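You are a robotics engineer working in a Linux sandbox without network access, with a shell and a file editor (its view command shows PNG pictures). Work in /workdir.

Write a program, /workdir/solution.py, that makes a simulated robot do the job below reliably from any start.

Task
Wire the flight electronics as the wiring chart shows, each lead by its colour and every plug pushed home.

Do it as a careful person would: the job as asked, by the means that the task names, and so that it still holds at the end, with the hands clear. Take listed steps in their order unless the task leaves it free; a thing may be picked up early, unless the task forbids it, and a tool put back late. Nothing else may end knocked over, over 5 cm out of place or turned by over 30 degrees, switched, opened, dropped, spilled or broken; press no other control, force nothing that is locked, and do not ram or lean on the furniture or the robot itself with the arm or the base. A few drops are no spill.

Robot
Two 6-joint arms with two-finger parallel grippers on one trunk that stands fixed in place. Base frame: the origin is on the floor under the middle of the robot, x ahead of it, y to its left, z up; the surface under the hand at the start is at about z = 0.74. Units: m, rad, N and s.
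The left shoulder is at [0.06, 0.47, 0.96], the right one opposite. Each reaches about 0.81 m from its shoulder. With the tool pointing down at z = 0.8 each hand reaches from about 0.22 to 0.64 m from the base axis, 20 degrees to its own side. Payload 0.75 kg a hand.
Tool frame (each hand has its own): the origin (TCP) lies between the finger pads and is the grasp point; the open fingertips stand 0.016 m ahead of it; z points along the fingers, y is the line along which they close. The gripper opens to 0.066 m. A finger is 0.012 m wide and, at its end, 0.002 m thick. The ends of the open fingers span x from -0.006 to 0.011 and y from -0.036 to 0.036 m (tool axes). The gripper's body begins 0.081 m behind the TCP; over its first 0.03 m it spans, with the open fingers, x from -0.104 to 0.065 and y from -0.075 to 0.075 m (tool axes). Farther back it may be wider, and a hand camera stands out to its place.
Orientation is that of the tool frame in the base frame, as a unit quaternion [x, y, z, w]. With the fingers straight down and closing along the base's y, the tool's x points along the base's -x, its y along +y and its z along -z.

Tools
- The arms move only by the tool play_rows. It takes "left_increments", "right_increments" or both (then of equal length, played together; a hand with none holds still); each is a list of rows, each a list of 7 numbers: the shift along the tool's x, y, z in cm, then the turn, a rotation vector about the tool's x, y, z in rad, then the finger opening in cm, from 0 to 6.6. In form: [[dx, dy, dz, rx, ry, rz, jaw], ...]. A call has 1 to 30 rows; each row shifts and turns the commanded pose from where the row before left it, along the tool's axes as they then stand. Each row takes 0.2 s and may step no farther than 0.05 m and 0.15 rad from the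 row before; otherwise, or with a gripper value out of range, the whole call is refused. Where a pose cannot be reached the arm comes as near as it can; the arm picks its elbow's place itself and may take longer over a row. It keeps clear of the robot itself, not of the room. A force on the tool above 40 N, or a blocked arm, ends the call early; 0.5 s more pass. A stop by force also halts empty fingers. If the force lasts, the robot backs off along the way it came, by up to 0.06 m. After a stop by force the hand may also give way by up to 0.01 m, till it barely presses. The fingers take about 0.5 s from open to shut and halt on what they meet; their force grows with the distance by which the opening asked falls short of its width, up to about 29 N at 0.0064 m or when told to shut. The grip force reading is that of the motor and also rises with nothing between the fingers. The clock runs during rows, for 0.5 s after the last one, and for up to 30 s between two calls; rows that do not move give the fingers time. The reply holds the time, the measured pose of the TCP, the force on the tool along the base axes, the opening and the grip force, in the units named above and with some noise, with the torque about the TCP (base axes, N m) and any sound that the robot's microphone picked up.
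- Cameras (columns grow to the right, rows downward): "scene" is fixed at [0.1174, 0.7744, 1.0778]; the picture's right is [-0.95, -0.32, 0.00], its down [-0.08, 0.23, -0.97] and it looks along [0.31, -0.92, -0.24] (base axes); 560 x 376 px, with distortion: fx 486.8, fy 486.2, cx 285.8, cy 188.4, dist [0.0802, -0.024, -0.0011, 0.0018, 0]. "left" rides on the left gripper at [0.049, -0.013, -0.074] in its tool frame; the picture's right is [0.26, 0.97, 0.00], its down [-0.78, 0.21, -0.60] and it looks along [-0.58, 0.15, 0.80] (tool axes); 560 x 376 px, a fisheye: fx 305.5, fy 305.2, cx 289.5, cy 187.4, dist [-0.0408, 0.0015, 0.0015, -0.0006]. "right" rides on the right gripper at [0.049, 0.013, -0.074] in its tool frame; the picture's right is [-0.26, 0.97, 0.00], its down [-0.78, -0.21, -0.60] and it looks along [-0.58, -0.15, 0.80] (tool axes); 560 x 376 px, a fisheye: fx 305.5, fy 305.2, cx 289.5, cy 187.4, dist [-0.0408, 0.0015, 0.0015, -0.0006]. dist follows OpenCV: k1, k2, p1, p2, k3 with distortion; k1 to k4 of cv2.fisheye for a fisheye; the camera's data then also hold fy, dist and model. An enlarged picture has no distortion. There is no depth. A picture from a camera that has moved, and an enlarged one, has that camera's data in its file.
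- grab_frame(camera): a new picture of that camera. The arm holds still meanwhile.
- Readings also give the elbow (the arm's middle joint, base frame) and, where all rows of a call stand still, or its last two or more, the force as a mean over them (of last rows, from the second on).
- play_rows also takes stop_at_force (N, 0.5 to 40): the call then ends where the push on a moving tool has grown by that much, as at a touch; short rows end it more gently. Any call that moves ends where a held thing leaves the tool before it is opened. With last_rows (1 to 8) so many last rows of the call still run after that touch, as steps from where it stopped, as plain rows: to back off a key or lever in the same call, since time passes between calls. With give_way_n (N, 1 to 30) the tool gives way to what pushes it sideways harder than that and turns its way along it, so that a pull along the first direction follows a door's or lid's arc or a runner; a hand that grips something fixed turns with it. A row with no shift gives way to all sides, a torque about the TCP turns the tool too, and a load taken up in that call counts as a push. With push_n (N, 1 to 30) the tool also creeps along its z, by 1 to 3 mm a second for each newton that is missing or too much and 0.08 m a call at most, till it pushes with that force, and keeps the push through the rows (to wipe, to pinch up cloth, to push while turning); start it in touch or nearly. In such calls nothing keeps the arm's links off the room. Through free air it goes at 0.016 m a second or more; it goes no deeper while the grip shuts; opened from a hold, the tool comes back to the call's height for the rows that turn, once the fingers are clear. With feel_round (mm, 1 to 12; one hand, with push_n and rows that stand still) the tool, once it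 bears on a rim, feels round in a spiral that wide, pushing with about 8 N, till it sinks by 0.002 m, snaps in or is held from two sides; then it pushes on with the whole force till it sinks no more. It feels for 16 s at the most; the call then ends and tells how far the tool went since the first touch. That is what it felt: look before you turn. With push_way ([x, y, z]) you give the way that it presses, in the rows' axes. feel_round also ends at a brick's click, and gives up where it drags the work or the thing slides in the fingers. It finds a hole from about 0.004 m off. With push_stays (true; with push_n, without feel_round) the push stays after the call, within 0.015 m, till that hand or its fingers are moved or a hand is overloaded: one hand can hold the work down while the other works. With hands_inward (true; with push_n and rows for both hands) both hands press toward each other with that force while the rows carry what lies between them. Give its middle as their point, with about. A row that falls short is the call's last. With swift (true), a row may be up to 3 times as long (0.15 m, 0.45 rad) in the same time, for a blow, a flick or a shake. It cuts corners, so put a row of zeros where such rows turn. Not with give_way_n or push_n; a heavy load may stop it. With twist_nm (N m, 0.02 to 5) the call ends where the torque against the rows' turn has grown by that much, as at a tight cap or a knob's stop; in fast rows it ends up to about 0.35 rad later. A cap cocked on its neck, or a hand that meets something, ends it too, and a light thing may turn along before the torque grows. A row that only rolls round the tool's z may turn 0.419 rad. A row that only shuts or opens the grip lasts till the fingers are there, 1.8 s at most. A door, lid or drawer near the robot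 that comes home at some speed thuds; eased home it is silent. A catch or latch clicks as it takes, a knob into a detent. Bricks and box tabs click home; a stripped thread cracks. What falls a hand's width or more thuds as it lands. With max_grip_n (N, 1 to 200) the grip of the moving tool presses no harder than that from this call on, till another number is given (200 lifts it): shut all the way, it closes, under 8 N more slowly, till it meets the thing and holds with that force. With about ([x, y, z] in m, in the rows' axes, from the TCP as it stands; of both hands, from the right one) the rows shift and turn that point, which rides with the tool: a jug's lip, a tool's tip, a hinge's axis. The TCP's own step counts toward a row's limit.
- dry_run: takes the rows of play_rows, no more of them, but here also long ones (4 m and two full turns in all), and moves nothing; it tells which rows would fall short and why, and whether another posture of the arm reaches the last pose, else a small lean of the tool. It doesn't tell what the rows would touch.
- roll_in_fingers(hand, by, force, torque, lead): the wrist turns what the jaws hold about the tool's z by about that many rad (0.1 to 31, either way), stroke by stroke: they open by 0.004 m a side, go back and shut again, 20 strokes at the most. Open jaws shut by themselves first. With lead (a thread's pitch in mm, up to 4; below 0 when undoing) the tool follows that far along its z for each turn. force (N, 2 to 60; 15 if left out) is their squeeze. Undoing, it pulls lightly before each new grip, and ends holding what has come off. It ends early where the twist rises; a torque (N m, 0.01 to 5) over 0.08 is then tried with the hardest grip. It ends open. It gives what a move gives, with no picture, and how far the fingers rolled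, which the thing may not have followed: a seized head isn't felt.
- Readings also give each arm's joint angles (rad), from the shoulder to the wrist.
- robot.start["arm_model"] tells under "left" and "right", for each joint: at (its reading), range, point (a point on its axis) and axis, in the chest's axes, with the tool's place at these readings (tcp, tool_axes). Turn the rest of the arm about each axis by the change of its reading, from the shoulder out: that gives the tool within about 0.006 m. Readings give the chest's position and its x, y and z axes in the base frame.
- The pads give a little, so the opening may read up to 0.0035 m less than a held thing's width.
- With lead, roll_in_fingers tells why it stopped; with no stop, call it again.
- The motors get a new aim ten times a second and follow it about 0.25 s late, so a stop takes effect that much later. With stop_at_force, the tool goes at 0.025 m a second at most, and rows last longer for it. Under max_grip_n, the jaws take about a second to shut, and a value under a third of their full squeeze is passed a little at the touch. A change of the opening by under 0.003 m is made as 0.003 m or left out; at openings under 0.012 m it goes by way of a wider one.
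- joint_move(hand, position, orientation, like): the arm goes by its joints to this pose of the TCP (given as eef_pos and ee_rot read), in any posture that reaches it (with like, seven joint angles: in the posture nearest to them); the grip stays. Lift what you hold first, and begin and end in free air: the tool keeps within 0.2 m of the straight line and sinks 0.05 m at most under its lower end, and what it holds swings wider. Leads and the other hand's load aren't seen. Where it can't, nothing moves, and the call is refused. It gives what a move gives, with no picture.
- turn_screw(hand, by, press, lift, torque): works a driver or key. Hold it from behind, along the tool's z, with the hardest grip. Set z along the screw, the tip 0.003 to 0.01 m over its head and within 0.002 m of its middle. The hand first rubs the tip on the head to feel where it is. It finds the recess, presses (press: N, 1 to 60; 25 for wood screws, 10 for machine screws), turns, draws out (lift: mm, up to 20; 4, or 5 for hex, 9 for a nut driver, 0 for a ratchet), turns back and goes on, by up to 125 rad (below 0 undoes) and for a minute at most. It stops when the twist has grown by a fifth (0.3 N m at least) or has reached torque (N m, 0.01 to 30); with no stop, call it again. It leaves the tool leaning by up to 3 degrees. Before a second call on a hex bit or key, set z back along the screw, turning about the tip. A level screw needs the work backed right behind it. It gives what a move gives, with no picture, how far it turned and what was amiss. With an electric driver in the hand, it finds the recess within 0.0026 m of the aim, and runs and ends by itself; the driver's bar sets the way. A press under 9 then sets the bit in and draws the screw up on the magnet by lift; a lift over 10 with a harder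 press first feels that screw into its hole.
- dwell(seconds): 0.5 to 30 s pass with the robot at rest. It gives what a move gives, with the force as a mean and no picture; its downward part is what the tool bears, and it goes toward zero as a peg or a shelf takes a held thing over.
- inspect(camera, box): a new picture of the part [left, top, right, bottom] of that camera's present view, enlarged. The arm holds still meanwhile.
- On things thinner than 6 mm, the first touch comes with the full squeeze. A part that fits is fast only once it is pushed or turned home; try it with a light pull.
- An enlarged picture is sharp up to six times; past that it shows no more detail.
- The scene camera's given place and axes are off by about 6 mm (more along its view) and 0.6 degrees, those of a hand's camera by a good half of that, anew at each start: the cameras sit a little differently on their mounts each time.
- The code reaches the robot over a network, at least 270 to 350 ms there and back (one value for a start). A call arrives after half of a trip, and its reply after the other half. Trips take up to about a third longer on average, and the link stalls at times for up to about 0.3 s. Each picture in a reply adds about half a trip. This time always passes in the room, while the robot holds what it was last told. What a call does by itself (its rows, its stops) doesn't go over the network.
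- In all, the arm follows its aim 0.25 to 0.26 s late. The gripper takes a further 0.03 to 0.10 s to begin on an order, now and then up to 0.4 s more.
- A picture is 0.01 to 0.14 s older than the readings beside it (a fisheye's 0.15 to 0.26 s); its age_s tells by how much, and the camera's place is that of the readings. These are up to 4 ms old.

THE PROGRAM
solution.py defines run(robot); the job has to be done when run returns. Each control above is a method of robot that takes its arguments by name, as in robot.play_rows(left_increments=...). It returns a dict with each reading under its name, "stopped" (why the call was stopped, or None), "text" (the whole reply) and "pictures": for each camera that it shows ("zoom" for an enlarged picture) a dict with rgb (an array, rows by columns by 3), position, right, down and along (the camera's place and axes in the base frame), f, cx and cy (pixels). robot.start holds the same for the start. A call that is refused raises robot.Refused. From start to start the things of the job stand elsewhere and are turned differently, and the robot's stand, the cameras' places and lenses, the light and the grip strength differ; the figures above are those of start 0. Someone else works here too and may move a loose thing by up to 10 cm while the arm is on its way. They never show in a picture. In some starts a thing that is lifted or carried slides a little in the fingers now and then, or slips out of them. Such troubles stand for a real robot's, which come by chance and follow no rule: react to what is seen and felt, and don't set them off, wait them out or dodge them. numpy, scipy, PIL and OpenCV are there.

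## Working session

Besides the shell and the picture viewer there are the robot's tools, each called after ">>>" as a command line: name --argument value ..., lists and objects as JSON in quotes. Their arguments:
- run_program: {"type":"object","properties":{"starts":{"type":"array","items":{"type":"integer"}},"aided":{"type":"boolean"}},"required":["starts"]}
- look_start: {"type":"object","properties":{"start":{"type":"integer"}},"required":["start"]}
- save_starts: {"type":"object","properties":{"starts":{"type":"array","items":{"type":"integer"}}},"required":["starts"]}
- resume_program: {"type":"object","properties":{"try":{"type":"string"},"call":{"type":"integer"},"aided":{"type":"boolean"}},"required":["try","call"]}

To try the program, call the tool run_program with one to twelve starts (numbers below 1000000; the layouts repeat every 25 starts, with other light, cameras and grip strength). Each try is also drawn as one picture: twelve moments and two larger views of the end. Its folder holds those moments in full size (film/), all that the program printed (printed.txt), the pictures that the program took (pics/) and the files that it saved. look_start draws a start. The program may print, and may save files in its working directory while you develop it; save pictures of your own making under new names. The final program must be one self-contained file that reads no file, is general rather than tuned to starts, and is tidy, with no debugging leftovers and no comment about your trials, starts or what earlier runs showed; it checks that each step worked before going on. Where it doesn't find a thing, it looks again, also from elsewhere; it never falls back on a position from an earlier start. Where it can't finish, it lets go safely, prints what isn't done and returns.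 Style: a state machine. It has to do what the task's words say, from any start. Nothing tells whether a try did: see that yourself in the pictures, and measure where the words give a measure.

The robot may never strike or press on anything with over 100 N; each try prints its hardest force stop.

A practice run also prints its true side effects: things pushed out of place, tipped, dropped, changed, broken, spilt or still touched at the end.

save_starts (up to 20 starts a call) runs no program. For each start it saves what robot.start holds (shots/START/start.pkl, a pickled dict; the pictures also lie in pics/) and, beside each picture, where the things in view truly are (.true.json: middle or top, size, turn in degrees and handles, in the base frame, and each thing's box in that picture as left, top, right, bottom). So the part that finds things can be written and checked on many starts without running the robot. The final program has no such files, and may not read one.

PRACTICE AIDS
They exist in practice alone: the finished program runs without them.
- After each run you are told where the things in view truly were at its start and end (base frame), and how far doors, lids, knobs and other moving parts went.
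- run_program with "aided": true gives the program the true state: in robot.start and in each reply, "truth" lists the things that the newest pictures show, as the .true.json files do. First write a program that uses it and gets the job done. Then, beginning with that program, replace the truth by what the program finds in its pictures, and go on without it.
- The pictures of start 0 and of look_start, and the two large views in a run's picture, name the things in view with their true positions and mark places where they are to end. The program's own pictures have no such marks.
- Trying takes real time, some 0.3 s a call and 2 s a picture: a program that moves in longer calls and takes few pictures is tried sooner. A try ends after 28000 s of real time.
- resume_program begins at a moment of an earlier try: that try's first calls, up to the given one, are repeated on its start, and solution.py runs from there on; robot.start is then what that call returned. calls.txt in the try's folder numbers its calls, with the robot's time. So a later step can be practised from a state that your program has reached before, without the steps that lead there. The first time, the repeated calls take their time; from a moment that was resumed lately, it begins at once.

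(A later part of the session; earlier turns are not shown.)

```bash
cd /workdir && cat src/a_geom.py src/c_bench.py
```

```text
import cv2
import numpy as np
from scipy.spatial.transform import Rotation

MM = 0.001
DEG = np.pi / 180
EX, EY, EZ = np.eye(3)


# ---------------------------------------------------------------------------------------------
# Geometry. A pose is a 4 x 4 matrix; a step is (shift, turn) in the outer frame's axes.
# ---------------------------------------------------------------------------------------------

def turn(vector):
    return cv2.Rodrigues(np.asarray(vector, float).reshape(3))[0]


def turn_of(matrix):
    return Rotation.from_matrix(matrix).as_rotvec()


def pose(place=(0, 0, 0), axes=None):
    out = np.eye(4)
    out[:3, 3] = place
    if axes is not None:
        out[:3, :3] = axes
    return out


def inverse(frame):
    return pose(-frame[:3, :3].T @ frame[:3, 3], frame[:3, :3].T)


def apply(frame, points):
    return points @ frame[:3, :3].T + frame[:3, 3]


def stepped(frame, step):
    return pose(frame[:3, 3] + step[:3], turn(step[3:6]) @ frame[:3, :3])


def step_between(first, second):
    return np.r_[second[:3, 3] - first[:3, 3], turn_of(second[:3, :3] @ first[:3, :3].T)]


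def square(matrix):
    return Rotation.from_matrix(np.array(matrix, float)).as_matrix()


def unit(vectors):
    return vectors / (np.linalg.norm(vectors, axis=-1, keepdims=True) + 1e-12)


def heading(direction):
    return np.arctan2(direction[1], direction[0])


def wrapped(angle):
    return (angle + np.pi) % (2 * np.pi) - np.pi


def spread(shift, angle):
    """Covariance of a pose that is good to about this shift and this angle."""
    return np.diag(np.r_[np.broadcast_to(shift, 3), np.broadcast_to(angle, 3)] ** 2)


def sample(image, pixels):
    """Image values at an array of (column, row) places."""
    shape = pixels.shape[:-1]
    grid = pixels.astype(np.float32).reshape(-1, shape[-1], 2)
    return cv2.remap(image, grid, None, cv2.INTER_LINEAR).reshape(shape + image.shape[2:])


def crest(values):
    """Place (between samples) and height of the highest value in each row."""
    rows = np.arange(len(values))
    at = 1 + np.argmax(values[:, 1:-1], axis=1)
    before, top, after = values[rows, at - 1], values[rows, at], values[rows, at + 1]
    bend = np.minimum(before + after - 2 * top, -1e-9)
    is_crest = (top >= before) & (top >= after)
    return at + np.clip((before - after) / (2 * bend), -1, 1), np.where(is_crest, top, 0)


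class Picture:
    """A hand camera's picture, plain or enlarged, with the camera's pose as the arm reads it."""

    def __init__(self, data):
        self.rgb = np.asarray(data["rgb"], np.float32)
        self.grey = np.sqrt(self.rgb.mean(axis=2) + 6)
        self.size = np.array(self.grey.shape[::-1])
        self.focal = np.array([data["f"], data.get("fy", data["f"])], float)
        self.centre = np.array([data["cx"], data["cy"]], float)
        self.fisheye = np.array(data["dist"], float) if data.get("model") == "fisheye" else None
        axes = np.array([data["right"], data["down"], data["along"]], float).T
        self.read = pose(data["position"], square(axes))

    def project(self, points):
        """Pixels of points given in the camera's frame."""
        if self.fisheye is None:
            flat = points[..., :2] / np.maximum(points[..., 2:], 1e-4)
        else:
            radius = np.hypot(points[..., 0], points[..., 1]) + 1e-12
            angle = np.arctan2(radius, points[..., 2])
            bent = angle * np.polyval(np.r_[self.fisheye[::-1], 1], np.minimum(angle, 1.4) ** 2)
            flat = points[..., :2] * (bent / radius)[..., None]
        return flat * self.focal + self.centre

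    def rays(self, pixels):
        """Unit directions, in the camera's frame, of these pixels."""
        flat = (np.asarray(pixels, float) - self.centre) / self.focal
        if self.fisheye is None:
            return unit(np.concatenate([flat, np.ones(flat.shape[:-1] + (1,))], axis=-1))
        bent = np.linalg.norm(flat, axis=-1, keepdims=True) + 1e-12
        angle = bent
        for _ in range(6):
            angle = bent / np.polyval(np.r_[self.fisheye[::-1], 1], angle ** 2)
        return np.concatenate([flat / bent * np.sin(angle), np.cos(angle)], axis=-1)

    def shows(self, pixels, margin=2):
        inside = np.all((pixels > margin) & (pixels < self.size - 1 - margin), axis=-1)
        if self.fisheye is not None:
            inside &= np.linalg.norm((pixels - self.centre) / self.focal, axis=-1) < 0.98
        return inside


def fit_pose(residuals, start, prior, covariance, scale, rounds=3):
    """Robust least squares for a pose. Returns it, its covariance and the residuals' weights."""
    frame, information = start, np.linalg.inv(covariance)
    for _ in range(rounds):
        now = residuals(frame)
        slopes = np.stack([(residuals(stepped(frame, s)) - now) / 1e-6 for s in np.eye(6) * 1e-6], 1)
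        weights = 1 / (1 + (now / scale) ** 2) ** 2
        normal = slopes.T @ (slopes * weights[:, None]) + information
        pull = slopes.T @ (weights * now) + information @ step_between(prior, frame)
        frame = stepped(frame, -np.linalg.solve(normal, pull))
    return frame, np.linalg.inv(normal), weights


# ---------------------------------------------------------------------------------------------
# The row of units. Bench frame: x into the units' fronts, y to the left, z up from the mat.
# ---------------------------------------------------------------------------------------------

SOCKET_HEIGHT = 30 * MM
LABEL_HEIGHT = 49.15 * MM
SOCKET_FRAME = 0.65 * MM
UNIT_HEIGHT = 60 * MM

# Mouth of each kind of socket: width and height in mm, and whether it is round.
MOUTHS = {"jack": (4.4, 4.4, True), "barrel": (6.5, 6.5, True), "flat": (13.4, 5.6, False),
          "square": (13.1, 9.1, False), "video": (15.2, 5.6, False)}

# Each unit: the colour of its case, and whether its print is lighter than the case.
UNITS = {"RANGE FINDER": ((200, 200, 195), False), "POSITIONING UNIT": ((190, 135, 25), False),
         "FLIGHT COMPUTER": ((40, 44, 55), True), "POWER MODULE": ((150, 35, 40), True),
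         "VIDEO RADIO": ((65, 100, 85), True), "SURVEY CAMERA": ((115, 118, 130), True)}


def outlines(word):
    """The closed outlines of a word in m, each with the ink on its left."""
    return [np.array([point.split(",") for point in part.split()], float) * 0.1 * MM
            for part in WORDS[word].split("|")]


def along_outline(corners, spacing):
    """Points along a closed outline, clear of sharp corners, and the normals to its left."""
    sides = np.roll(corners, -1, axis=0) - corners
    points, normals = [], []
    for corner, side in zip(corners, sides):
        length = np.linalg.norm(side)
        count = max(1, int(length / spacing))
        for share in (np.arange(count) + 0.5) / count:
            points.append(corner + share * side)
            normals.append(np.array([-side[1], side[0]]) / length)
    return np.array(points), np.array(normals)


class Port:
    """A labelled socket. Its edges are points on the front, with normals toward the light side."""

    def __init__(self, owner, word, kind, y):
        self.owner, self.word, self.kind = owner, word, kind
        self.name = f"{owner} {word}"
        self.place = np.array([0, y * MM, SOCKET_HEIGHT])
        width, height, is_round = MOUTHS[kind]
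        if is_round:
            angles = np.arange(20) * np.pi / 10
            mouth = np.c_[np.cos(angles), np.sin(angles)]
        else:
            mouth = np.array([[-1, -1], [1, -1], [1, 1], [-1, 1]])
        rim, inward = along_outline(mouth * [width, height] * MM / 2, 0.7 * MM)
        letters = [along_outline(part, 0.9 * MM) for part in outlines(word)]
        ink = np.vstack([part[0] for part in letters])
        toward_ink = np.vstack([part[1] for part in letters])
        flat = np.vstack([rim + [0, SOCKET_HEIGHT], ink + [0, LABEL_HEIGHT]])
        normals = np.vstack([-inward, toward_ink if UNITS[owner][1] else -toward_ink])
        self.points = np.c_[np.zeros(len(flat)), y * MM - flat[:, 0], flat[:, 1]]
        self.normals = np.c_[np.zeros(len(flat)), -normals[:, 0], normals[:, 1]]
        self.on_socket = np.arange(len(flat)) < len(rim)


PORTS = {port.name: port for port in (
    Port("RANGE FINDER", "DATA", "jack", 237.0),
    Port("POSITIONING UNIT", "DATA", "flat", 146.13),
    Port("FLIGHT COMPUTER", "RANGE", "jack", 63.43),
    Port("FLIGHT COMPUTER", "GPS", "flat", 21.14),
    Port("FLIGHT COMPUTER", "POWER", "barrel", -21.14),
    Port("FLIGHT COMPUTER", "LINK", "square", -63.43),
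    Port("POWER MODULE", "5 V", "barrel", -138.77),
    Port("POWER MODULE", "12 V", "barrel", -182.88),
    Port("VIDEO RADIO", "POWER", "barrel", -258.03),
    Port("VIDEO RADIO", "LINK", "square", -301.13),
    Port("VIDEO RADIO", "VIDEO", "video", -344.24),
    Port("SURVEY CAMERA", "VIDEO", "video", -431.45))}


class Fix:
    """Where a picture was taken from, in the bench frame, and how much of each port it matched."""

    def __init__(self, camera, covariance, labels=None, sockets=None):
        self.camera, self.covariance = camera, covariance
        self.labels, self.sockets = labels or {}, sockets or {}
        self.support = sum(self.labels.values())


def ports_in_view(picture, camera, margin=0.0):
    seen = []
    for port in PORTS.values():
        corners = port.place + [[0, a, b] for a in (-0.012 - margin, 0, 0.012 + margin)
                                for b in (-margin, 0.02 + margin)]
        local = apply(inverse(camera), corners)
        facing = -camera[0, 3] / np.linalg.norm(local.mean(axis=0))
        detail = picture.focal[0] * MM / np.linalg.norm(local.mean(axis=0))
        if picture.shows(picture.project(local)).any() and facing > 0.3 and detail * facing > 0.55:
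            seen.append(port)
    return seen


def port_scores(picture, camera, port, reach, cell):
    """How well the port's edges match at each shift in the plane of the fronts."""
    margin = int(round(reach / cell))
    columns, rows = int(0.040 / cell), int(0.033 / cell)
    left, top = port.place[1] + 0.020, LABEL_HEIGHT + 0.007
    y, z = np.meshgrid(left - (np.arange(columns + 2 * margin) - margin) * cell,
                       top - (np.arange(rows + 2 * margin) - margin) * cell)
    pixels = picture.project(apply(inverse(camera), np.stack([0 * y, y, z], axis=-1)))
    front = cv2.GaussianBlur(sample(picture.grey, pixels), (0, 0), 1.0)
    slopes = np.dstack(np.gradient(front)[::-1]) * picture.shows(pixels, 6)[..., None]
    slopes /= np.sqrt((slopes ** 2).sum(axis=2, keepdims=True) + 0.12 ** 2)
    model = np.zeros((rows, columns, 2), np.float32)
    weights = np.where(port.on_socket, 2.0, 1.0)
    cells = np.round((np.array([top, left]) - port.points[:, [2, 1]]) / cell).astype(int)
    np.add.at(model, tuple(cells.T), -port.normals[:, 1:] * weights[:, None] / weights.sum())
    return cv2.matchTemplate(slopes.astype(np.float32), model, cv2.TM_CCORR)


def roughly_placed(picture, camera, covariance, reach, slack):
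    """Corrects a camera pose by the shift at which the ports in view match best."""
    ports = ports_in_view(picture, camera, reach / 2)
    if not ports:
        return camera, 0.0
    cell = 0.4 * MM if reach < 0.015 else 0.6 * MM
    maps = [port_scores(picture, camera, port, reach, cell) for port in ports]
    give = int(round(slack / cell))
    window = np.ones((2 * give + 1, 2 * give + 1), np.uint8)
    total = sum(np.maximum(cv2.dilate(scores, window), 0) ** 2 for scores in maps)
    row, column = np.unravel_index(np.argmax(total), total.shape)
    near = np.zeros(total.shape, bool)
    near[max(row - give, 0):row + give + 1, max(column - give, 0):column + give + 1] = True
    best = [np.max(scores[near]) for scores in maps]
    points, pixels = [], []
    for port, scores, score in zip(ports, maps, best):
        if score >= max(0.09, 0.55 * max(best)):
            at = np.array(np.unravel_index(np.argmax(np.where(near, scores, -1)), total.shape))
            down, right = (at - total.shape[0] // 2) * cell
            points.append(port.place + [0, 0, 0.012])
            pixels.append(picture.project(apply(inverse(camera), points[-1] - [0, right, down])))
    if not points:
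        return camera, 0.0
    points, pixels = np.array(points), np.array(pixels)
    sigma = 0.4 * MM * picture.focal[0] / np.linalg.norm(points - camera[:3, 3], axis=1)[:, None]

    def residuals(frame):
        return ((picture.project(apply(inverse(frame), points)) - pixels) / sigma).ravel()

    placed = fit_pose(residuals, camera, camera, covariance, 1e3)[0]
    return fit_pose(residuals, placed, camera, covariance, 4.0)[0], float(np.sqrt(total.max()))


def finely_placed(picture, camera, prior, covariance):
    """Fits the camera pose to the edges of the labels and sockets."""
    fix = Fix(prior, covariance)
    for reach in np.array([1.3, 1.0, 0.7, 0.5]) * MM:
        ports = ports_in_view(picture, camera)
        if not ports:
            return fix
        points = np.vstack([port.points for port in ports])
        normals = np.vstack([port.normals for port in ports])
        view = inverse(camera)
        middle = picture.project(apply(view, points))
        ahead = picture.project(apply(view, points + MM * np.cross(EX, normals))) - middle
        across = unit(ahead[:, ::-1] * [1, -1])
        gain = ((picture.project(apply(view, points + MM * normals)) - middle) * across).sum(axis=1)
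        across, gain = across * np.sign(gain)[:, None], np.abs(gain)
        stride = np.maximum(gain * reach / MM, 1.5) / 4
        lines = middle[:, None] + (stride[:, None] * np.arange(-6, 7))[..., None] * across[:, None]
        profiles = sample(picture.grey, lines)
        at, height = crest(profiles[:, 2:] - profiles[:, :-2])
        found = picture.shows(lines).all(axis=1) & (height / stride * np.sqrt(gain) > 0.45)
        if found.sum() < 15:
            return fix
        edges = middle + ((at - 5) * stride)[:, None] * across
        sigma = np.hypot(0.45, 0.1 * gain)

        def residuals(frame):
            offsets = picture.project(apply(inverse(frame), points[found])) - edges[found]
            return (offsets * across[found]).sum(axis=1) / sigma[found]

        camera, fitted, _ = fit_pose(residuals, camera, prior, covariance, 5.0 * reach / MM, 2)
    found[found] = np.abs(residuals(camera)) < 1.6
    hits = np.split(found, np.cumsum([len(port.points) for port in ports])[:-1])
    return Fix(camera, fitted,
               {port.name: hit[~port.on_socket].mean() for port, hit in zip(ports, hits)},
               {port.name: hit[port.on_socket].mean() for port, hit in zip(ports, hits)})


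def locate(picture, prior, covariance, reach=0.008):
    """The camera's pose in the bench frame, from a picture and a guess good to about `reach`."""
    camera, score = roughly_placed(picture, prior, covariance, reach, reach / 4)
    if score == 0:
        return Fix(prior, covariance)
    if reach > 0.005:
        camera = roughly_placed(picture, camera, covariance, 0.004, 0.0025)[0]
    return finely_placed(picture, camera, prior, covariance)
```

```bash
cd /workdir && cat src/d_plug.py exlib.py kin.py build.sh; head -c 1500 src/b_words.py
```

```text
# ---------------------------------------------------------------------------------------------
# Plugs. Plug frame: origin in the middle of the shoulder, x along the nose, z up as it lies.
# ---------------------------------------------------------------------------------------------

CORD_RADIUS = 2.0 * MM


class Shape:
    """A kind of plug, in mm: a round or flat body with a boot behind it and a nose in front."""

    def __init__(self, length, width, height, is_round, nose, rounding, boot):
        self.length, self.width, self.height = length * MM, width * MM, height * MM
        self.is_round, self.nose = is_round, nose * MM
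        self.boot_length = boot[0] * MM
        self.back = -(self.length + self.boot_length)
        self.body = self.rounded_body(rounding * MM)
        self.boot = np.vstack([self.ring(-self.length, boot[1] * MM), self.ring(self.back, boot[2] * MM)])
        self.cord = np.vstack([self.ring(self.back, 1.15 * CORD_RADIUS),
                               self.ring(self.back - 8 * MM, 1.5 * CORD_RADIUS)])

    @staticmethod
    def ring(x, radius):
        angles = np.arange(32) * np.pi / 16
        return np.c_[np.full(32, x), radius * np.cos(angles), radius * np.sin(angles)]

    def rounded_body(self, rounding):
        arc = np.linspace(0, np.pi / 2, 4)
        if self.is_round:
            return np.vstack([self.ring(-self.length / 2 + end * (self.length / 2 - rounding * (1 - np.sin(a))),
                                        self.width / 2 - rounding * (1 - np.cos(a)))
                              for end in (-1, 1) for a in arc])
        octant = np.array([[np.cos(a) * np.cos(b), np.cos(a) * np.sin(b), np.sin(a)] for a in arc for b in arc])
        core = np.array([self.length, self.width, self.height]) / 2 - rounding
        signs = np.array([[a, b, c] for a in (-1, 1) for b in (-1, 1) for c in (-1, 1)])
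        return (signs[:, None] * (core + rounding * octant)).reshape(-1, 3) - [self.length / 2, 0, 0]


SHAPES = {"jack": Shape(28, 11, 11, True, 12, 1.0, (12, 3.8, 2.8)),
          "barrel": Shape(28, 12, 12, True, 9, 1.0, (12, 4.0, 2.8)),
          "flat": Shape(26, 17, 10, False, 9, 1.2, (12, 4.0, 2.8)),
          "square": Shape(28, 17, 13, False, 11, 1.2, (12, 4.0, 2.8)),
          "video": Shape(28, 20, 11, False, 9, 1.2, (12, 4.0, 2.8))}

# Each lead: its kind of plug, and its hue and least saturation against the mat.
LEADS = {"green": ("jack", -135, 32, 0.35), "blue": ("flat", 130, 35, 0.22),
         "red": ("barrel", -9, 19, 0.45), "orange": ("barrel", -45, 18, 0.45),
         "yellow": ("square", -80, 18, 0.45), "white": ("video", None, None, None)}


def shape_of(colour):
    return SHAPES[LEADS[colour][0]]


def ramp(values, middle, width):
    return np.clip((values - middle) / width + 0.5, 0, 1)


def chroma_of(rgb):
    logs = np.log(rgb + 8)
    return np.stack([logs[..., 0] - logs[..., 1], logs[..., 2] - logs[..., 1]], axis=-1), logs.mean(axis=-1)


def mat_colour(picture):
    """Chroma and brightness of the pale blue mat, which fills the upper part of the pictures."""
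    chroma, level = chroma_of(cv2.blur(picture.rgb, (5, 5))[:picture.size[1] * 6 // 10:4, ::4].reshape(-1, 3))
    blueness = chroma[:, 1] - chroma[:, 0]
    pale_blue = (blueness > 0.08) & (blueness < 0.62) & (np.abs(chroma.sum(axis=1) - 0.06) < 0.2) & (level > 4.0)
    if pale_blue.sum() < 50:
        return np.array([-0.13, 0.2]), np.log(130)
    return np.median(chroma[pale_blue], axis=0), np.median(level[pale_blue])


def likeness(rgb, colour, mat):
    """How much these pixels look like a lead of that colour, from 0 to 1."""
    chroma, level = chroma_of(rgb)
    chroma = chroma - mat[0]
    _, hue, leeway, least = LEADS[colour]
    saturation = np.linalg.norm(chroma, axis=-1)
    if hue is None:
        blueness = mat[0][1] - mat[0][0]
        paler = (chroma[..., 0] - chroma[..., 1]) / max(blueness, 0.15)
        neutral = ramp(-saturation, -(blueness + 0.12), 0.12) * ramp(-np.abs(chroma.sum(axis=-1) + 0.06), -0.22, 0.1)
        return ramp(paler, 0.45, 0.4) * neutral * ramp(level - mat[1], -0.2, 0.3)
    off_hue = np.abs(wrapped(np.arctan2(chroma[..., 1], chroma[..., 0]) - hue * DEG)) / DEG
    return ramp(saturation, least, 0.8 * least) * ramp(-off_hue, -leeway, 10)


def silhouette(picture, shape, plug, count=150):
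    """Points of the outline of a plug's body and boot, its pose given in the camera's frame.

    Each point lies between two corners of the model. Returns their numbers, its share of the way
    between them and the outward normals in the picture.
    """
    corners = np.vstack([shape.body, shape.boot, shape.cord])
    pixels = picture.project(apply(plug, corners))
    starts = np.cumsum([0, len(shape.body), len(shape.boot), len(shape.cord)])
    hulls = [first + cv2.convexHull(pixels[first:last].astype(np.float32), returnPoints=False)[:, 0]
             for first, last in zip(starts, starts[1:])]
    lengths = [np.linalg.norm(pixels[np.roll(hull, -1)] - pixels[hull], axis=1) for hull in hulls]
    spacing = max((lengths[0].sum() + lengths[1].sum()) / count, 1.5)
    found = []
    for part in (0, 1):
        hull, ends = hulls[part], np.cumsum(lengths[part])
        marks = np.arange(spacing / 2, ends[-1], spacing)
        side = np.searchsorted(ends, marks)
        first, second = hull[side], np.roll(hull, -1)[side]
        share = 1 - (ends[side] - marks) / lengths[part][side]
        run = pixels[second] - pixels[first]
        places = pixels[first] + share[:, None] * run
        normals = unit(run[:, ::-1] * [1, -1])
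        normals *= np.sign(((places - pixels[hull].mean(axis=0)) * normals).sum(axis=1))[:, None]
        others = [pixels[other].astype(np.float32) for k, other in enumerate(hulls) if k != part]
        free = [all(cv2.pointPolygonTest(other, tuple(map(float, place)), True) < -0.4 * spacing for other in others)
                for place in places]
        found.append((first[free], second[free], share[free], normals[free]))
    return [np.concatenate(column) for column in zip(*found)]


def on_model(shape, first, second, share):
    corners = np.vstack([shape.body, shape.boot])
    return corners[first] + share[:, None] * (corners[second] - corners[first])


def colour_edges(picture, colour, middle, normals, reach, mat):
    """Along each normal, where that colour ends; and whether it clearly does."""
    stride = max(reach / 6, 0.6)
    lines = middle[:, None] + (stride * np.arange(-11, 12))[:, None] * normals[:, None]
    rgb = sample(picture.rgb, lines)
    sums = np.cumsum(np.c_[np.zeros(len(rgb)), likeness(rgb, colour, mat)], axis=1)
    at = np.arange(5, 18)
    steps = ((sums[:, at - 1] - sums[:, at - 5]) - (sums[:, at + 6] - sums[:, at + 2])) / 4
    change = np.linalg.norm(np.sqrt(rgb[:, at + 1] + 6) - np.sqrt(rgb[:, at - 1] + 6), axis=-1)
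    clear = steps.max(axis=1, keepdims=True)
    best = np.argmax(change * (steps > 0.7 * clear) * (0.5 + steps), axis=1)
    near = np.abs(np.arange(13) - best[:, None]) <= 1
    place, height = crest(np.where(near, change, 0))
    found = picture.shows(lines).all(axis=1) & (clear[:, 0] > 0.4) & (height > 0)
    return middle + ((place - 6) * stride)[:, None] * normals, found


def fit_plug(picture, colour, camera, prior, covariance, reaches=(2.5, 1.6, 1.0, 0.6, 0.45)):
    """Fits a plug's pose to its outline; camera and plug are given in one frame.

    Returns the pose, its covariance and the share of the outline that matches.
    """
    shape, view, mat = shape_of(colour), inverse(camera), mat_colour(picture)
    plug, fitted = prior, covariance
    for reach in reaches:
        first, second, share, normals = silhouette(picture, shape, view @ plug)
        points = on_model(shape, first, second, share)
        gain = picture.focal[0] * MM / np.linalg.norm(apply(view @ plug, points).mean(axis=0))
        middle = picture.project(apply(view @ plug, points))
        edges, found = colour_edges(picture, colour, middle, normals, reach * gain, mat)
        if found.sum() < 12:
            return prior, covariance, 0.0
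        sigma = np.hypot(0.5, 0.1 * gain)

        def residuals(frame):
            offsets = picture.project(apply(view @ frame, points[found])) - edges[found]
            return (offsets * normals[found]).sum(axis=1) / sigma

        plug, fitted, _ = fit_pose(residuals, plug, prior, covariance, max(2.2, reach * gain / sigma * 0.6), 2)
    return plug, fitted, float((np.abs(residuals(plug)) < 2).sum() / len(points))


import numpy as np, pickle
from scipy.spatial.transform import Rotation as Rot
np.set_printoptions(suppress=True,linewidth=150)
def toolR(yaw=0,pitch=0):
    a=np.radians(pitch)
    R=np.array([[-np.cos(a),0,np.sin(a)],[0,1,0],[-np.sin(a),0,-np.cos(a)]])
    return Rot.from_euler('z',yaw,degrees=True).as_matrix()@R
LOG=[]
class Rec:
    def __init__(s,r): s.r=r; s.last=r.start; s.n=0; s.Refused=r.Refused; s.start=r.start
    def __getattr__(s,name):
        def f(**k):
            o=getattr(s.r,name)(**k); s.n+=1
            if 'clock' in o: s.last=o
            LOG.append((name,k,o,s.last))
            return o
        return f
    def save(s): pickle.dump((s.start,LOG),open('log.pkl','wb'))
class A:
    def __init__(s,robot,h):
        s.r=robot; s.h=h; s.jaw=6.6
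    def pose(s):
        return np.array(s.r.last[s.h+'_eef_pos']),Rot.from_quat(s.r.last[s.h+'_ee_rot']).as_matrix()
    def rows(s,p,R,step=0.03):
        p0,R0=s.pose()
        rv=Rot.from_matrix(R0.T@R).as_rotvec()
        n=int(max(1,np.ceil(np.linalg.norm(p-p0)/step),np.ceil(np.linalg.norm(rv)/0.12)))
        out=[]
        for i in range(n):
            Ri=R0@Rot.from_rotvec(rv*i/n).as_matrix()
            out.append(list(Ri.T@(p-p0)/n*100)+list(rv/n)+[s.jaw])
        return out
    def play(s,rows,**k):
        return s.r.play_rows(**{s.h+'_increments':[[float(x) for x in r] for r in rows]},**k)
    def say(s,tag):
        o=s.r.last; p,R=s.pose(); e=np.degrees(Rot.from_matrix(R@toolR().T).as_euler('xyz'))
        extra=[l for l in o['text'].split('\n') if not l.startswith(('left','right','chest','clock'))]
        print(s.r.n,tag,s.h,(p*1000).round(1),e.round(1),'F',o[s.h+'_contact_force'],'w',o[s.h+'_gripper_width'],o[s.h+'_finger_force'],'t',o['clock'],extra or '')
    def shift(s,d,step=0.03,**k):
        p,R=s.pose(); o=s.play(s.rows(p+np.array(d),R,step),**k); s.say('shift %s'%(np.array(d)*1000).round(1)); return o
    def grip(s,j,**k):
        s.jaw=j; s.play([[0]*6+[j]]*2,**k); s.say('grip')
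    def go(s,p,R,n=1):
        p=np.array(p,float)
        for i in range(n): o=s.play(s.rows(p,R))
        s.say('go')
    def pic(s): return s.r.grab_frame(camera=s.h)['pictures'][s.h]
    def zoom(s,c,w): return s.r.inspect(camera=s.h,box=[int(c[0]-w/2),int(c[1]-w/2),int(c[0]+w/2),int(c[1]+w/2)])['pictures']['zoom']
import cv2
def cam_R(p): return np.array([p['right'],p['down'],p['along']],float).T
def project(p,X):
    c=(np.atleast_2d(X)-p['position'])@cam_R(p)
    r=np.hypot(c[:,0],c[:,1]); t=np.arctan2(r,c[:,2]); k=p['dist']
    td=t*(1+k[0]*t**2+k[1]*t**4+k[2]*t**6+k[3]*t**8)
    return c[:,:2]/r[:,None]*td[:,None]*[p['f'],p['fy']]+[p['cx'],p['cy']]
import numpy as np, pickle
from scipy.spatial.transform import Rotation as Rot
J=[0,1,3,4,5,6]
def rod(v):
    t=np.linalg.norm(v)
    if t<1e-12: return np.eye(3)
    k=v/t; K=np.array([[0,-k[2],k[1]],[k[2],0,-k[0]],[-k[1],k[0],0]])
    return np.eye(3)+np.sin(t)*K+(1-np.cos(t))*K@K
class Kin:
    def __init__(s,start,h):
        m=start['arm_model'][h]; c=np.array(start['chest position']); C=np.array(start['chest axes']).T
        C=Rot.from_matrix(C).as_matrix()
        s.q0=np.array(m['at'])[J]; s.P=np.array(m['point'])[J]@C.T+c; a=np.array(m['axis'])[J]@C.T; s.A=a/np.linalg.norm(a,axis=1)[:,None]
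        s.p0=C@np.array(m['tcp'])+c; s.R0=Rot.from_matrix(C@np.array(m['tool_axes']).T).as_matrix(); s.lim=np.array(m['range'])[J]
    def fk(s,q,jac=False):
        R=np.eye(3); t=np.zeros(3); ax=[]; pt=[]
        for i in range(6):
            ax.append(R@s.A[i]); pt.append(R@s.P[i]+t)
            Ri=rod(s.A[i]*(q[i]-s.q0[i])); t=t+R@(s.P[i]-Ri@s.P[i]); R=R@Ri
        p=R@s.p0+t; Rt=R@s.R0
        if not jac: return p,Rt
        ax=np.array(ax); pt=np.array(pt)
        return p,Rt,np.vstack([np.cross(ax,p-pt).T,ax.T])
    def ik(s,p,R,q):
        q=np.array(q,float)
        for it in range(60):
            p1,R1,Jm=s.fk(q,True)
            e=np.r_[p-p1,Rot.from_matrix(R@R1.T).as_rotvec()]; W=np.array([1,1,1,.2,.2,.2])
            if np.linalg.norm(e*W)<1e-6: break
            Jw=Jm*W[:,None]; d=np.linalg.solve(Jw.T@Jw+1e-6*np.eye(6),Jw.T@(e*W)); d*=min(1,0.3/np.abs(d).max()); q+=d
        return q,np.linalg.norm(e*W)
if __name__=='__main__':
    np.set_printoptions(suppress=True,precision=2,linewidth=150)
    s,L=pickle.load(open('runs/006_start0/log.pkl','rb'))
    K={h:Kin(s,h) for h in ('left','right')}
    E=[]
    for n,k,o,l in L:
        if n=='play_rows':
            h='left' if 'left_increments' in k else 'right'
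            p,R=K[h].fk(np.array(o[h+'_joint angles'])[J])
            E.append(np.r_[(p-o[h+'_eef_pos'])*1000,np.degrees(Rot.from_matrix(R@Rot.from_quat(o[h+'_ee_rot']).as_matrix().T).as_rotvec())])
    E=np.array(E); print(E.mean(0),E.std(0),abs(E).max(0))
    print(K['left'].fk(np.zeros(6),True))
#!/bin/bash
cd /workdir; cat src/[a-y]_*.py > lib.py
# Outlines of the printed port names, in 0.1 mm about the middle of the word (right, up).
WORDS = {
    "DATA": (
        "-168,49 -168,-42 -125,-42 -113,-40 -102,-33 -92,-21 -87,-4 -87,17 -94,32 -106,43 -122,48 "
        "| -149,36 -132,36 -122,34 -114,30 -107,21 -104,7 -106,-8 -111,-20 -121,-27 -130,-29 "
        "-148,-29 -150,-27 -150,32 | -42,49 -76,-43 -58,-42 -50,-19 -15,-19 -12,-21 -5,-43 13,-43 "
        "-20,48 | -32,34 -29,31 -18,-3 -19,-6 -42,-6 -45,-4 | 9,47 9,36 36,35 39,34 39,-41 40,-43 "
        "55,-43 56,-41 57,33 59,35 87,35 87,47 85,48 10,48 | 117,48 84,-43 101,-43 109,-22 "
        "111,-19 143,-19 147,-20 154,-43 171,-43 139,47 137,48 | 127,33 130,30 142,-5 139,-7 "
        "116,-6 114,-4 "),
    "RANGE": (
        "-170,36 -170,-30 -168,-31 -156,-31 -156,-7 -154,-6 -141,-6 -138,-7 -124,-31 -109,-31 "
        "-110,-27 -126,-3 -115,3 -111,12 -111,18 -115,29 -123,34 -133,36 | -153,25 -133,24 "
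        "-126,20 -126,11 -133,6 -154,6 -156,8 -156,23 | -104,-31 -89,-31 -84,-14 -60,-14 -57,-16 "
        "-52,-31 -39,-32 -39,-29 -61,35 -64,36 -79,36 | -71,24 -62,-1 -63,-3 -79,-3 -79,-1 | "
        "-27,36 -29,34 -29,-31 -18,-31 -16,-30 -16,13 -15,16 11,-30 14,-31 29,-31 29,36 18,36 "
        "16,34 16,-14 -11,34 -14,36 | 45,27 39,15 38,-3 42,-17 49,-26 62,-32 75,-33 91,-30 "
        "104,-22 105,2 103,5 77,5 75,3 75,-7 89,-7 91,-9 90,-16 81,-20 71,-21 63,-19 57,-14 53,-4 "
        "53,12 59,21 66,25 76,25 84,23 90,16 93,16 103,19 102,24 96,31 84,36 70,37 56,34 
```

```bash
cd /workdir && cat calib.py viz.py rough.py mg.py; cat solution.py | tail -22; ls runs; ls runs/009*/ ; cat start0/pics/000_left.json
```

```text
from lib import *
import lib, rough, pickle, sys
from viz import *
np.set_printoptions(suppress=True,precision=2,linewidth=170)
B0=pose([0.5139,-0.01956,0.7443],turn([0,0,-0.236*DEG]))
P=rough.pics(['006_start0','007_start0','009_start0'])
G=[]
for p in P:
    if not p['zoom']: G.append(dict(pics=[],id=p['id'],hand=p['hand']))
    G[-1]['pics'].append(Picture(p))
for g in G:
    E=np.array([0,0,0,0,-2.5*DEG,0]) if g['hand']=='right' else np.zeros(6)
    f=locate(g['pics'][0],stepped(inverse(B0)@g['pics'][0].read,E),spread(0.005,2*DEG),0.012); s=f.support
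    f=finely_placed(g['pics'][-1],f.camera,f.camera,f.covariance*4); g['cam']=f.camera; g['ok']=s+f.support>1.2
G=[g for g in G if g['ok']]; print(len(G))
TR=[('green',.448,.123,3),('green',.451,.067,3),('blue',.452,.275,15),('blue',.466,.221,15),('red',.419,-.157,7),('red',.426,-.213,7),('yellow',.414,-.016,18),('yellow',.431,-.069,18),('orange',.401,-.378,11),('orange',.412,-.433,11),('white',.434,-.279,18),('white',.451,-.332,18)]
TOT={'green':52,'blue':47,'red':48,'orange':48,'yellow':51,'white':48}
kinds=list(SHAPES); SP={'jack':[28,11,11,1,12,3.8,2.8],'barrel':[28,12,12,1,12,4,2.8],'flat':[26,17,10,1.2,12,4,2.8],'square':[28,17,13,1.2,12,4,2.8],'video':[28,20,11,1.2,12,4,2.8]}
def mk(k,v):
    rd=k in('jack','barrel'); return Shape(v[0],v[1],v[1] if rd else v[2],rd,10,v[3],v[4:7])
names=list(PORTS); base={n:PORTS[n].points.copy() for n in names}; y0={n:PORTS[n].place[1] for n in names}
# unknowns
X=dict(shape=np.array([SP[k] for k in kinds],float), plug=np.zeros((12,5)), porty=np.zeros(12), box=np.zeros(5), lab=np.zeros((8,4)), grow=np.zeros(3))
for i,(c,x,y,yaw) in enumerate(TR):
    d=np.array([np.cos(yaw*DEG),np.sin(yaw*DEG),0]); q=apply(inverse(B0),np.array([x,y,0])+d*0.014); X['plug'][i,:3]=q[0]*1000,q[1]*1000,yaw+.24
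words=list(WORDS)
def port_pts(X,n):
    p=PORTS[n]; q=base[n].copy(); lab=~p.on_socket; L=X['lab'][words.index(p.word)]
    kz,dl,hs,proud,shear=X['box']
    u=q[:,1]-y0[n]; v=q[:,2]-np.where(lab,LABEL0,SOCK0)
    q[:,1]=y0[n]+X['porty'][names.index(n)]*MM+u*np.where(lab,1+L[0]/100,1)+lab*L[1]*MM+lab*v*shear/100
    q[:,2]=np.where(lab,LABEL0+(dl+L[3])*MM,SOCK0)+hs*MM+v*np.where(lab,1+(kz+L[2])/100,1)
    q[:,0]=-proud*MM*p.on_socket
    return q
LABEL0,SOCK0=LABEL_HEIGHT,SOCKET_HEIGHT
def plug_pose(X,i):
    k=kinds.index(LEADS[TR[i][0]][0]); v=X['plug'][i]; h=X['shape'][k][1 if k<2 else 2]
    return pose([v[0]*MM,v[1]*MM,(h/2+v[3])*MM],turn([0,0,v[2]*DEG])@turn([0,v[4]*DEG,0]))
def shapes(X): return {k:mk(k,X['shape'][i]) for i,k in enumerate(kinds)}
def observe(X,reach):
    SH=shapes(X); obs=[]
    for gi,g in enumerate(G):
        V=inverse(g['cam'])
        for pic in g['pics']:
            if pic.fisheye is not None and False: continue
            for p in ports_in_view(pic,g['cam']):
                pts=port_pts(X,p.name); nr=p.normals; m=pic.project(apply(V,pts)); ah=pic.project(apply(V,pts+MM*np.cross(EX,nr)))-m; ac=unit(ah[:,::-1]*[1,-1])
                gain=((pic.project(apply(V,pts+MM*nr))-m)*ac).sum(1); ac=ac*np.sign(gain)[:,None]; gain=abs(gain)
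                if np.median(gain)<2.5: continue
                st=np.maximum(gain*min(reach,.6),1.5)/4; ln=m[:,None]+(st[:,None]*np.arange(-6,7))[...,None]*ac[:,None]; pr=sample(pic.grey,ln); at,h=crest(pr[:,2:]-pr[:,:-2])
                f=pic.shows(ln).all(1)&(h/st*np.sqrt(gain)>0.6)
                if f.mean()<0.4: continue
                obs.append(('port',gi,pic,p.name,f,(m+((at-5)*st)[:,None]*ac)[f],ac[f],np.hypot(.3,.04*gain[f])))
            mat=mat_colour(pic)
            for i,t in enumerate(TR):
                Vp=V@plug_pose(X,i); sh=SH[LEADS[t[0]][0]]
                if Vp[2,3]<0.03 or not pic.shows(pic.project(apply(Vp,np.array([-.015,0,0])))): continue
                gain=pic.focal[0]*MM/np.linalg.norm(Vp[:3,3])
                if gain<2.5: continue
                a,b,s,n=silhouette(pic,sh,Vp); m=pic.project(apply(Vp,on_model(sh,a,b,s))); e,f=colour_edges(pic,t[0],m,n,reach*gain,mat)
                if f.mean()<0.4: continue
                obs.append(('plug',gi,pic,i,(a[f],b[f],s[f]),e[f],n[f],np.hypot(.4,.05*gain)))
    return obs
def res(o,X,SH,cam):
    if o[0]=='port': pts=port_pts(X,o[3])[o[4]]; gr=np.where(PORTS[o[3]].on_socket[o[4]],X['grow'][1],X['grow'][0])
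    else: pts=apply(plug_pose(X,o[3]),on_model(SH[LEADS[TR[o[3]][0]][0]],*o[4])); gr=X['grow'][2]
    return (((o[2].project(apply(inverse(cam),pts))-o[5])*o[6]).sum(1)+gr)/o[7]
keys=[(k,idx) for k in X for idx in np.ndindex(X[k].shape)]; X0={k:v.copy() for k,v in X.items()}
SIG=dict(shape=np.ones((5,7))*2,plug=np.ones((12,5))*[10,10,10,.02,.1],porty=np.ones(12)*3,box=np.array([5,2,5,.5,1]),lab=np.ones((8,4))*[.5,.1,.5,.1],grow=np.ones(3)); SIG['porty'][[2,5]]=0.001
def deps(o,key):
    k,idx=key
    if o[0]=='port': return k=='box' or (k=='grow' and idx[0]<2) or (k=='porty' and idx[0]==names.index(o[3])) or (k=='lab' and idx[0]==words.index(PORTS[o[3]].word))
    return (k=='plug' and idx[0]==o[3]) or (k=='grow' and idx[0]==2) or (k=='shape' and kinds[idx[0]]==LEADS[TR[o[3]][0]][0])
for it,reach in enumerate([5,4,3,2.5,2,1.5,1,.7,.5,.5,.4,.4]):
    obs=observe(X,reach); n=len(keys)+6*len(G); H=np.zeros((n,n)); b=np.zeros(n); SH=shapes(X); PX={}
    for j,(k,idx) in enumerate(keys):
        Y={a:v.copy() for a,v in X.items()}; Y[k][idx]+=1e-3; PX[j]=(Y,shapes(Y) if k=='shape' else SH)
        s=SIG[k][idx]*(0.02 if it<3 and k in('shape','porty','lab','grow') else 1); H[j,j]+=1/s**2; b[j]+=(X[k][idx]-X0[k][idx])/s**2
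    R={'port':[],'plug':[]}
    for o in obs:
        cam=G[o[1]]['cam']; r=res(o,X,SH,cam); js=[j for j,k in enumerate(keys) if deps(o,k)]
        Jm=[(res(o,*PX[j],cam)-r)/1e-3 for j in js]+[(res(o,X,SH,stepped(cam,s))-r)/1e-6 for s in np.eye(6)*1e-6]; Jm=np.array(Jm).T; js=js+list(range(len(keys)+6*o[1],len(keys)+6*o[1]+6))
        w=1/(1+(r/(max(2,reach*8 if o[0]=='plug' and reach>.6 else 2)))**2)**2; H[np.ix_(js,js)]+=Jm.T@(Jm*w[:,None]); b[js]+=Jm.T@(w*r); R[o[0]].append(r)
    H[len(keys):,len(keys):]+=np.eye(6*len(G))*1e4
    d=-np.linalg.solve(H,b)
    for j,(k,idx) in enumerate(keys): X[k][idx]+=d[j]
    for gi,g in enumerate(G): g['cam']=stepped(g['cam'],d[len(keys)+6*gi:][:6])
    print(it,{k:(len(v),np.median(abs(np.concatenate(v))).round(2)) for k,v in R.items()},X['box'],X['grow'])
for k in ('shape','porty','lab'): print(k,X[k])
print('y',np.array([y0[n]*1000 for n in names])+X['porty'])
# similarity to truth
A=[];T=[]
for i,t in enumerate(TR):
    v=X['shape'][kinds.index(LEADS[t[0]][0])]; c=apply(plug_pose(X,i),np.array([(TOT[t[0]]/2-v[0]-v[4])*MM,0,0]))
    if t[0]!='white' and any(o[0]=='plug' and o[3]==i for o in obs): A.append(c[0]+1j*c[1]); T.append(t[1]+1j*t[2])
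A=np.array(A);T=np.array(T); s=np.linalg.lstsq(np.c_[A,A*0+1],T,rcond=None)[0]; print('scale',abs(s[0]),'yaw',np.angle(s[0])/DEG,'origin',s[1],'res',(s[0]*A+s[1]-T)*1000); print(X['plug'])
pickle.dump(([(g['id'],g['hand'],g['cam'],g['pics'][0].read) for g in G],X),open('calib.pkl','wb'))
lib.SHAPES.update(shapes(X)); ims=[]
for g in G:
    if len(g['pics'])==3:
        pic=g['pics'][1]; im=bgr(pic)
        for i,t in enumerate(TR):
            if (inverse(g['cam'])@plug_pose(X,i))[2,3]>0.03: draw_plug(im,pic,t[0],g['cam'],plug_pose(X,i))
        ims.append(im)
sheet(ims[::2],5,330)
from lib import *
def draw_plug(im,pic,colour,camera,plug,col=(255,0,255),edges=True):
    sh=shape_of(colour); V=inverse(camera)@plug
    a,b,s,n=silhouette(pic,sh,V); m=pic.project(apply(V,on_model(sh,a,b,s)))
    gain=pic.focal[0]*MM/np.linalg.norm(V[:3,3])
    e,f=colour_edges(pic,colour,m,n,0.6*gain,mat_colour(pic))
    for p in m: cv2.circle(im,tuple(np.round(p*8).astype(int).tolist()),8,col,-1,cv2.LINE_AA,3)
    if edges:
        for p in e[f]: cv2.circle(im,tuple(np.round(p*8).astype(int).tolist()),10,(0,255,255),-1,cv2.LINE_AA,3)
    for q in ([0,0,0],[sh.nose,0,0]):
        cv2.drawMarker(im,tuple(np.round(pic.project(apply(V,np.array([q])))[0]).astype(int).tolist()),(0,0,255),cv2.MARKER_CROSS,10)
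def draw_ports(im,pic,camera):
    for p in PORTS.values():
        loc=apply(inverse(camera),p.points)
        if loc[:,2].min()<0.01: continue
        for q in pic.project(loc):
            if 0<=q[0]<im.shape[1] and 0<=q[1]<im.shape[0]: im[int(q[1]+.5)%im.shape[0],int(q[0]+.5)%im.shape[1]]=(0,255,0)
def bgr(pic): return np.ascontiguousarray(pic.rgb[:,:,::-1].astype(np.uint8))
def sheet(ims,cols,w,fn='tmp/a.png'):
    T=[cv2.resize(i,None,fx=w/i.shape[1],fy=w/i.shape[1],interpolation=cv2.INTER_AREA) for i in ims]; rows=[]
    for i in range(0,len(T),cols):
        r=T[i:i+cols]; c=np.zeros((max(t.shape[0] for t in r),w*cols,3),np.uint8)
        for j,t in enumerate(r): c[:t.shape[0],j*w:j*w+t.shape[1]]=t[:,:w]
        rows.append(c)
    cv2.imwrite(fn,np.vstack(rows))
from geo import *
def proj(p,X,R=None,o=None):
    R=cam_R(p) if R is None else R; o=p['position'] if o is None else o
    c=(X-o)@R
    if p.get('model')=='fisheye':
        r=np.hypot(c[...,0],c[...,1])+1e-12; t=np.arctan2(r,c[...,2]); k=p['dist']
        td=t*(1+k[0]*t**2+k[1]*t**4+k[2]*t**6+k[3]*t**8)
        return c[...,:2]*(td/r)[...,None]*[p['f'],p['fy']]+[p['cx'],p['cy']]
    return c[...,:2]/c[...,2:]*p['f']+[p['cx'],p['cy']]
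def pics(runs):
    out=[]
    for r in runs:
        s,L=pickle.load(open(f'runs/{r}/log.pkl','rb'))
        for i,(n,k,o,l) in enumerate(L):
            for c,p in o.get('pictures',{}).items():
                if c=='scene': continue
                p=dict(p); p['hand']=k['camera']; p['id']=f'{r[:3]}_{i+1}'; p['truth']=o.get('truth'); p['read']=l; p['zoom']=c=='zoom'; out.append(p)
    return out
def rect(p,x,y0,y1,res=0.0002,z0=0.725,z1=0.80,R=None,o=None):
    Y,Z=np.meshgrid(np.arange(y0,y1,-res),np.arange(z1,z0,-res))
    uv=proj(p,np.stack([Y*0+x,Y,Z],-1),R,o).astype(np.float32)
    return cv2.remap(p['rgb'],uv,None,cv2.INTER_LINEAR)
import sys,cv2,numpy as np
# mg.py out cols size files...
out,cols,size=sys.argv[1],int(sys.argv[2]),int(sys.argv[3])
ims=[cv2.imread(f) for f in sys.argv[4:]]
T=[]
for im,f in zip(ims,sys.argv[4:]):
    s=size/im.shape[1]; im=cv2.resize(im,None,fx=s,fy=s,interpolation=cv2.INTER_AREA if s<1 else cv2.INTER_CUBIC)
    cv2.putText(im,f.split('/')[-1][:-4],(3,14),0,0.5,(0,255,255),1); T.append(im)
rows=[]
for i in range(0,len(T),cols):
    r=T[i:i+cols]; H=max(t.shape[0] for t in r)
    c=np.zeros((H,size*cols,3),np.uint8)
    for j,t in enumerate(r): c[:t.shape[0],j*size:j*size+t.shape[1]]=t[:,:size]
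    rows.append(c)
cv2.imwrite(out,np.vstack(rows))
    return c[:,:2]/r[:,None]*td[:,None]*[p['f'],p['fy']]+[p['cx'],p['cy']]
def run(robot):
    r=Rec(robot)
    L=A(r,'left'); R=A(r,'right')
    def view(arm,c,yaw,pitch,dist=0.135):
        sg=1 if arm.h=='left' else -1
        Rt=toolR(yaw,pitch); c=np.array(list(c)+[0.746])
        loc=np.array([0.049,-0.013*sg,-0.074])+dist*np.array([-0.196,0.047*sg,0.978])
        arm.go(c-Rt@loc,Rt,1)
        p=arm.pic()
        w=150
        q=project(p,c)[0]+([0,0] if sg>0 else [-4,-14])
        q=np.clip(q,[w/2,w/2],[560-w/2,376-w/2]); arm.zoom(q,w)
        w=300
        q=project(p,[0.513,c[1]+0.07*np.tan(np.radians(yaw))*0.6,0.78])[0]
        q=np.clip(q,[w/2,w/2],[560-w/2,376-w/2]); arm.zoom(q,w)
    for arm,c,y0,side in ((L,(0.466,0.221),15,-45),(L,(0.448,0.123),3,-55),(R,(0.414,-0.016),18,70),(R,(0.419,-0.157),7,60),(R,(0.433,-0.279),18,65),(R,(0.401,-0.378),11,60)):
        view(arm,c,y0,12 if abs(c[1])>0.1 else 20)
        view(arm,c,side,25 if abs(c[1])>0.2 else 35)
        view(arm,c,y0-25,22)
        if c[1]==0.123: arm.go([0.35,0.3,0.95],toolR(0,10))
    r.save()
002_start1
004_start0
005_start0
006_start0
007_start0
008_start0
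009_start0
calls.txt
film
film.png
log.pkl
pics
printed.txt
solution.py
{"position": [0.2296, 0.064, 1.1214], "right": [-0.2513, 0.9678, 0.0189], "down": [0.7818, 0.1914, 0.5935], "along": [0.5708, 0.1639, -0.8046], "f": 305.5, "cx": 289.5, "cy": 187.4, "fy": 305.2, "dist": [-0.0408, 0.0015, 0.0015, -0.0006], "model": "fisheye", "age_s": 0.18}
```

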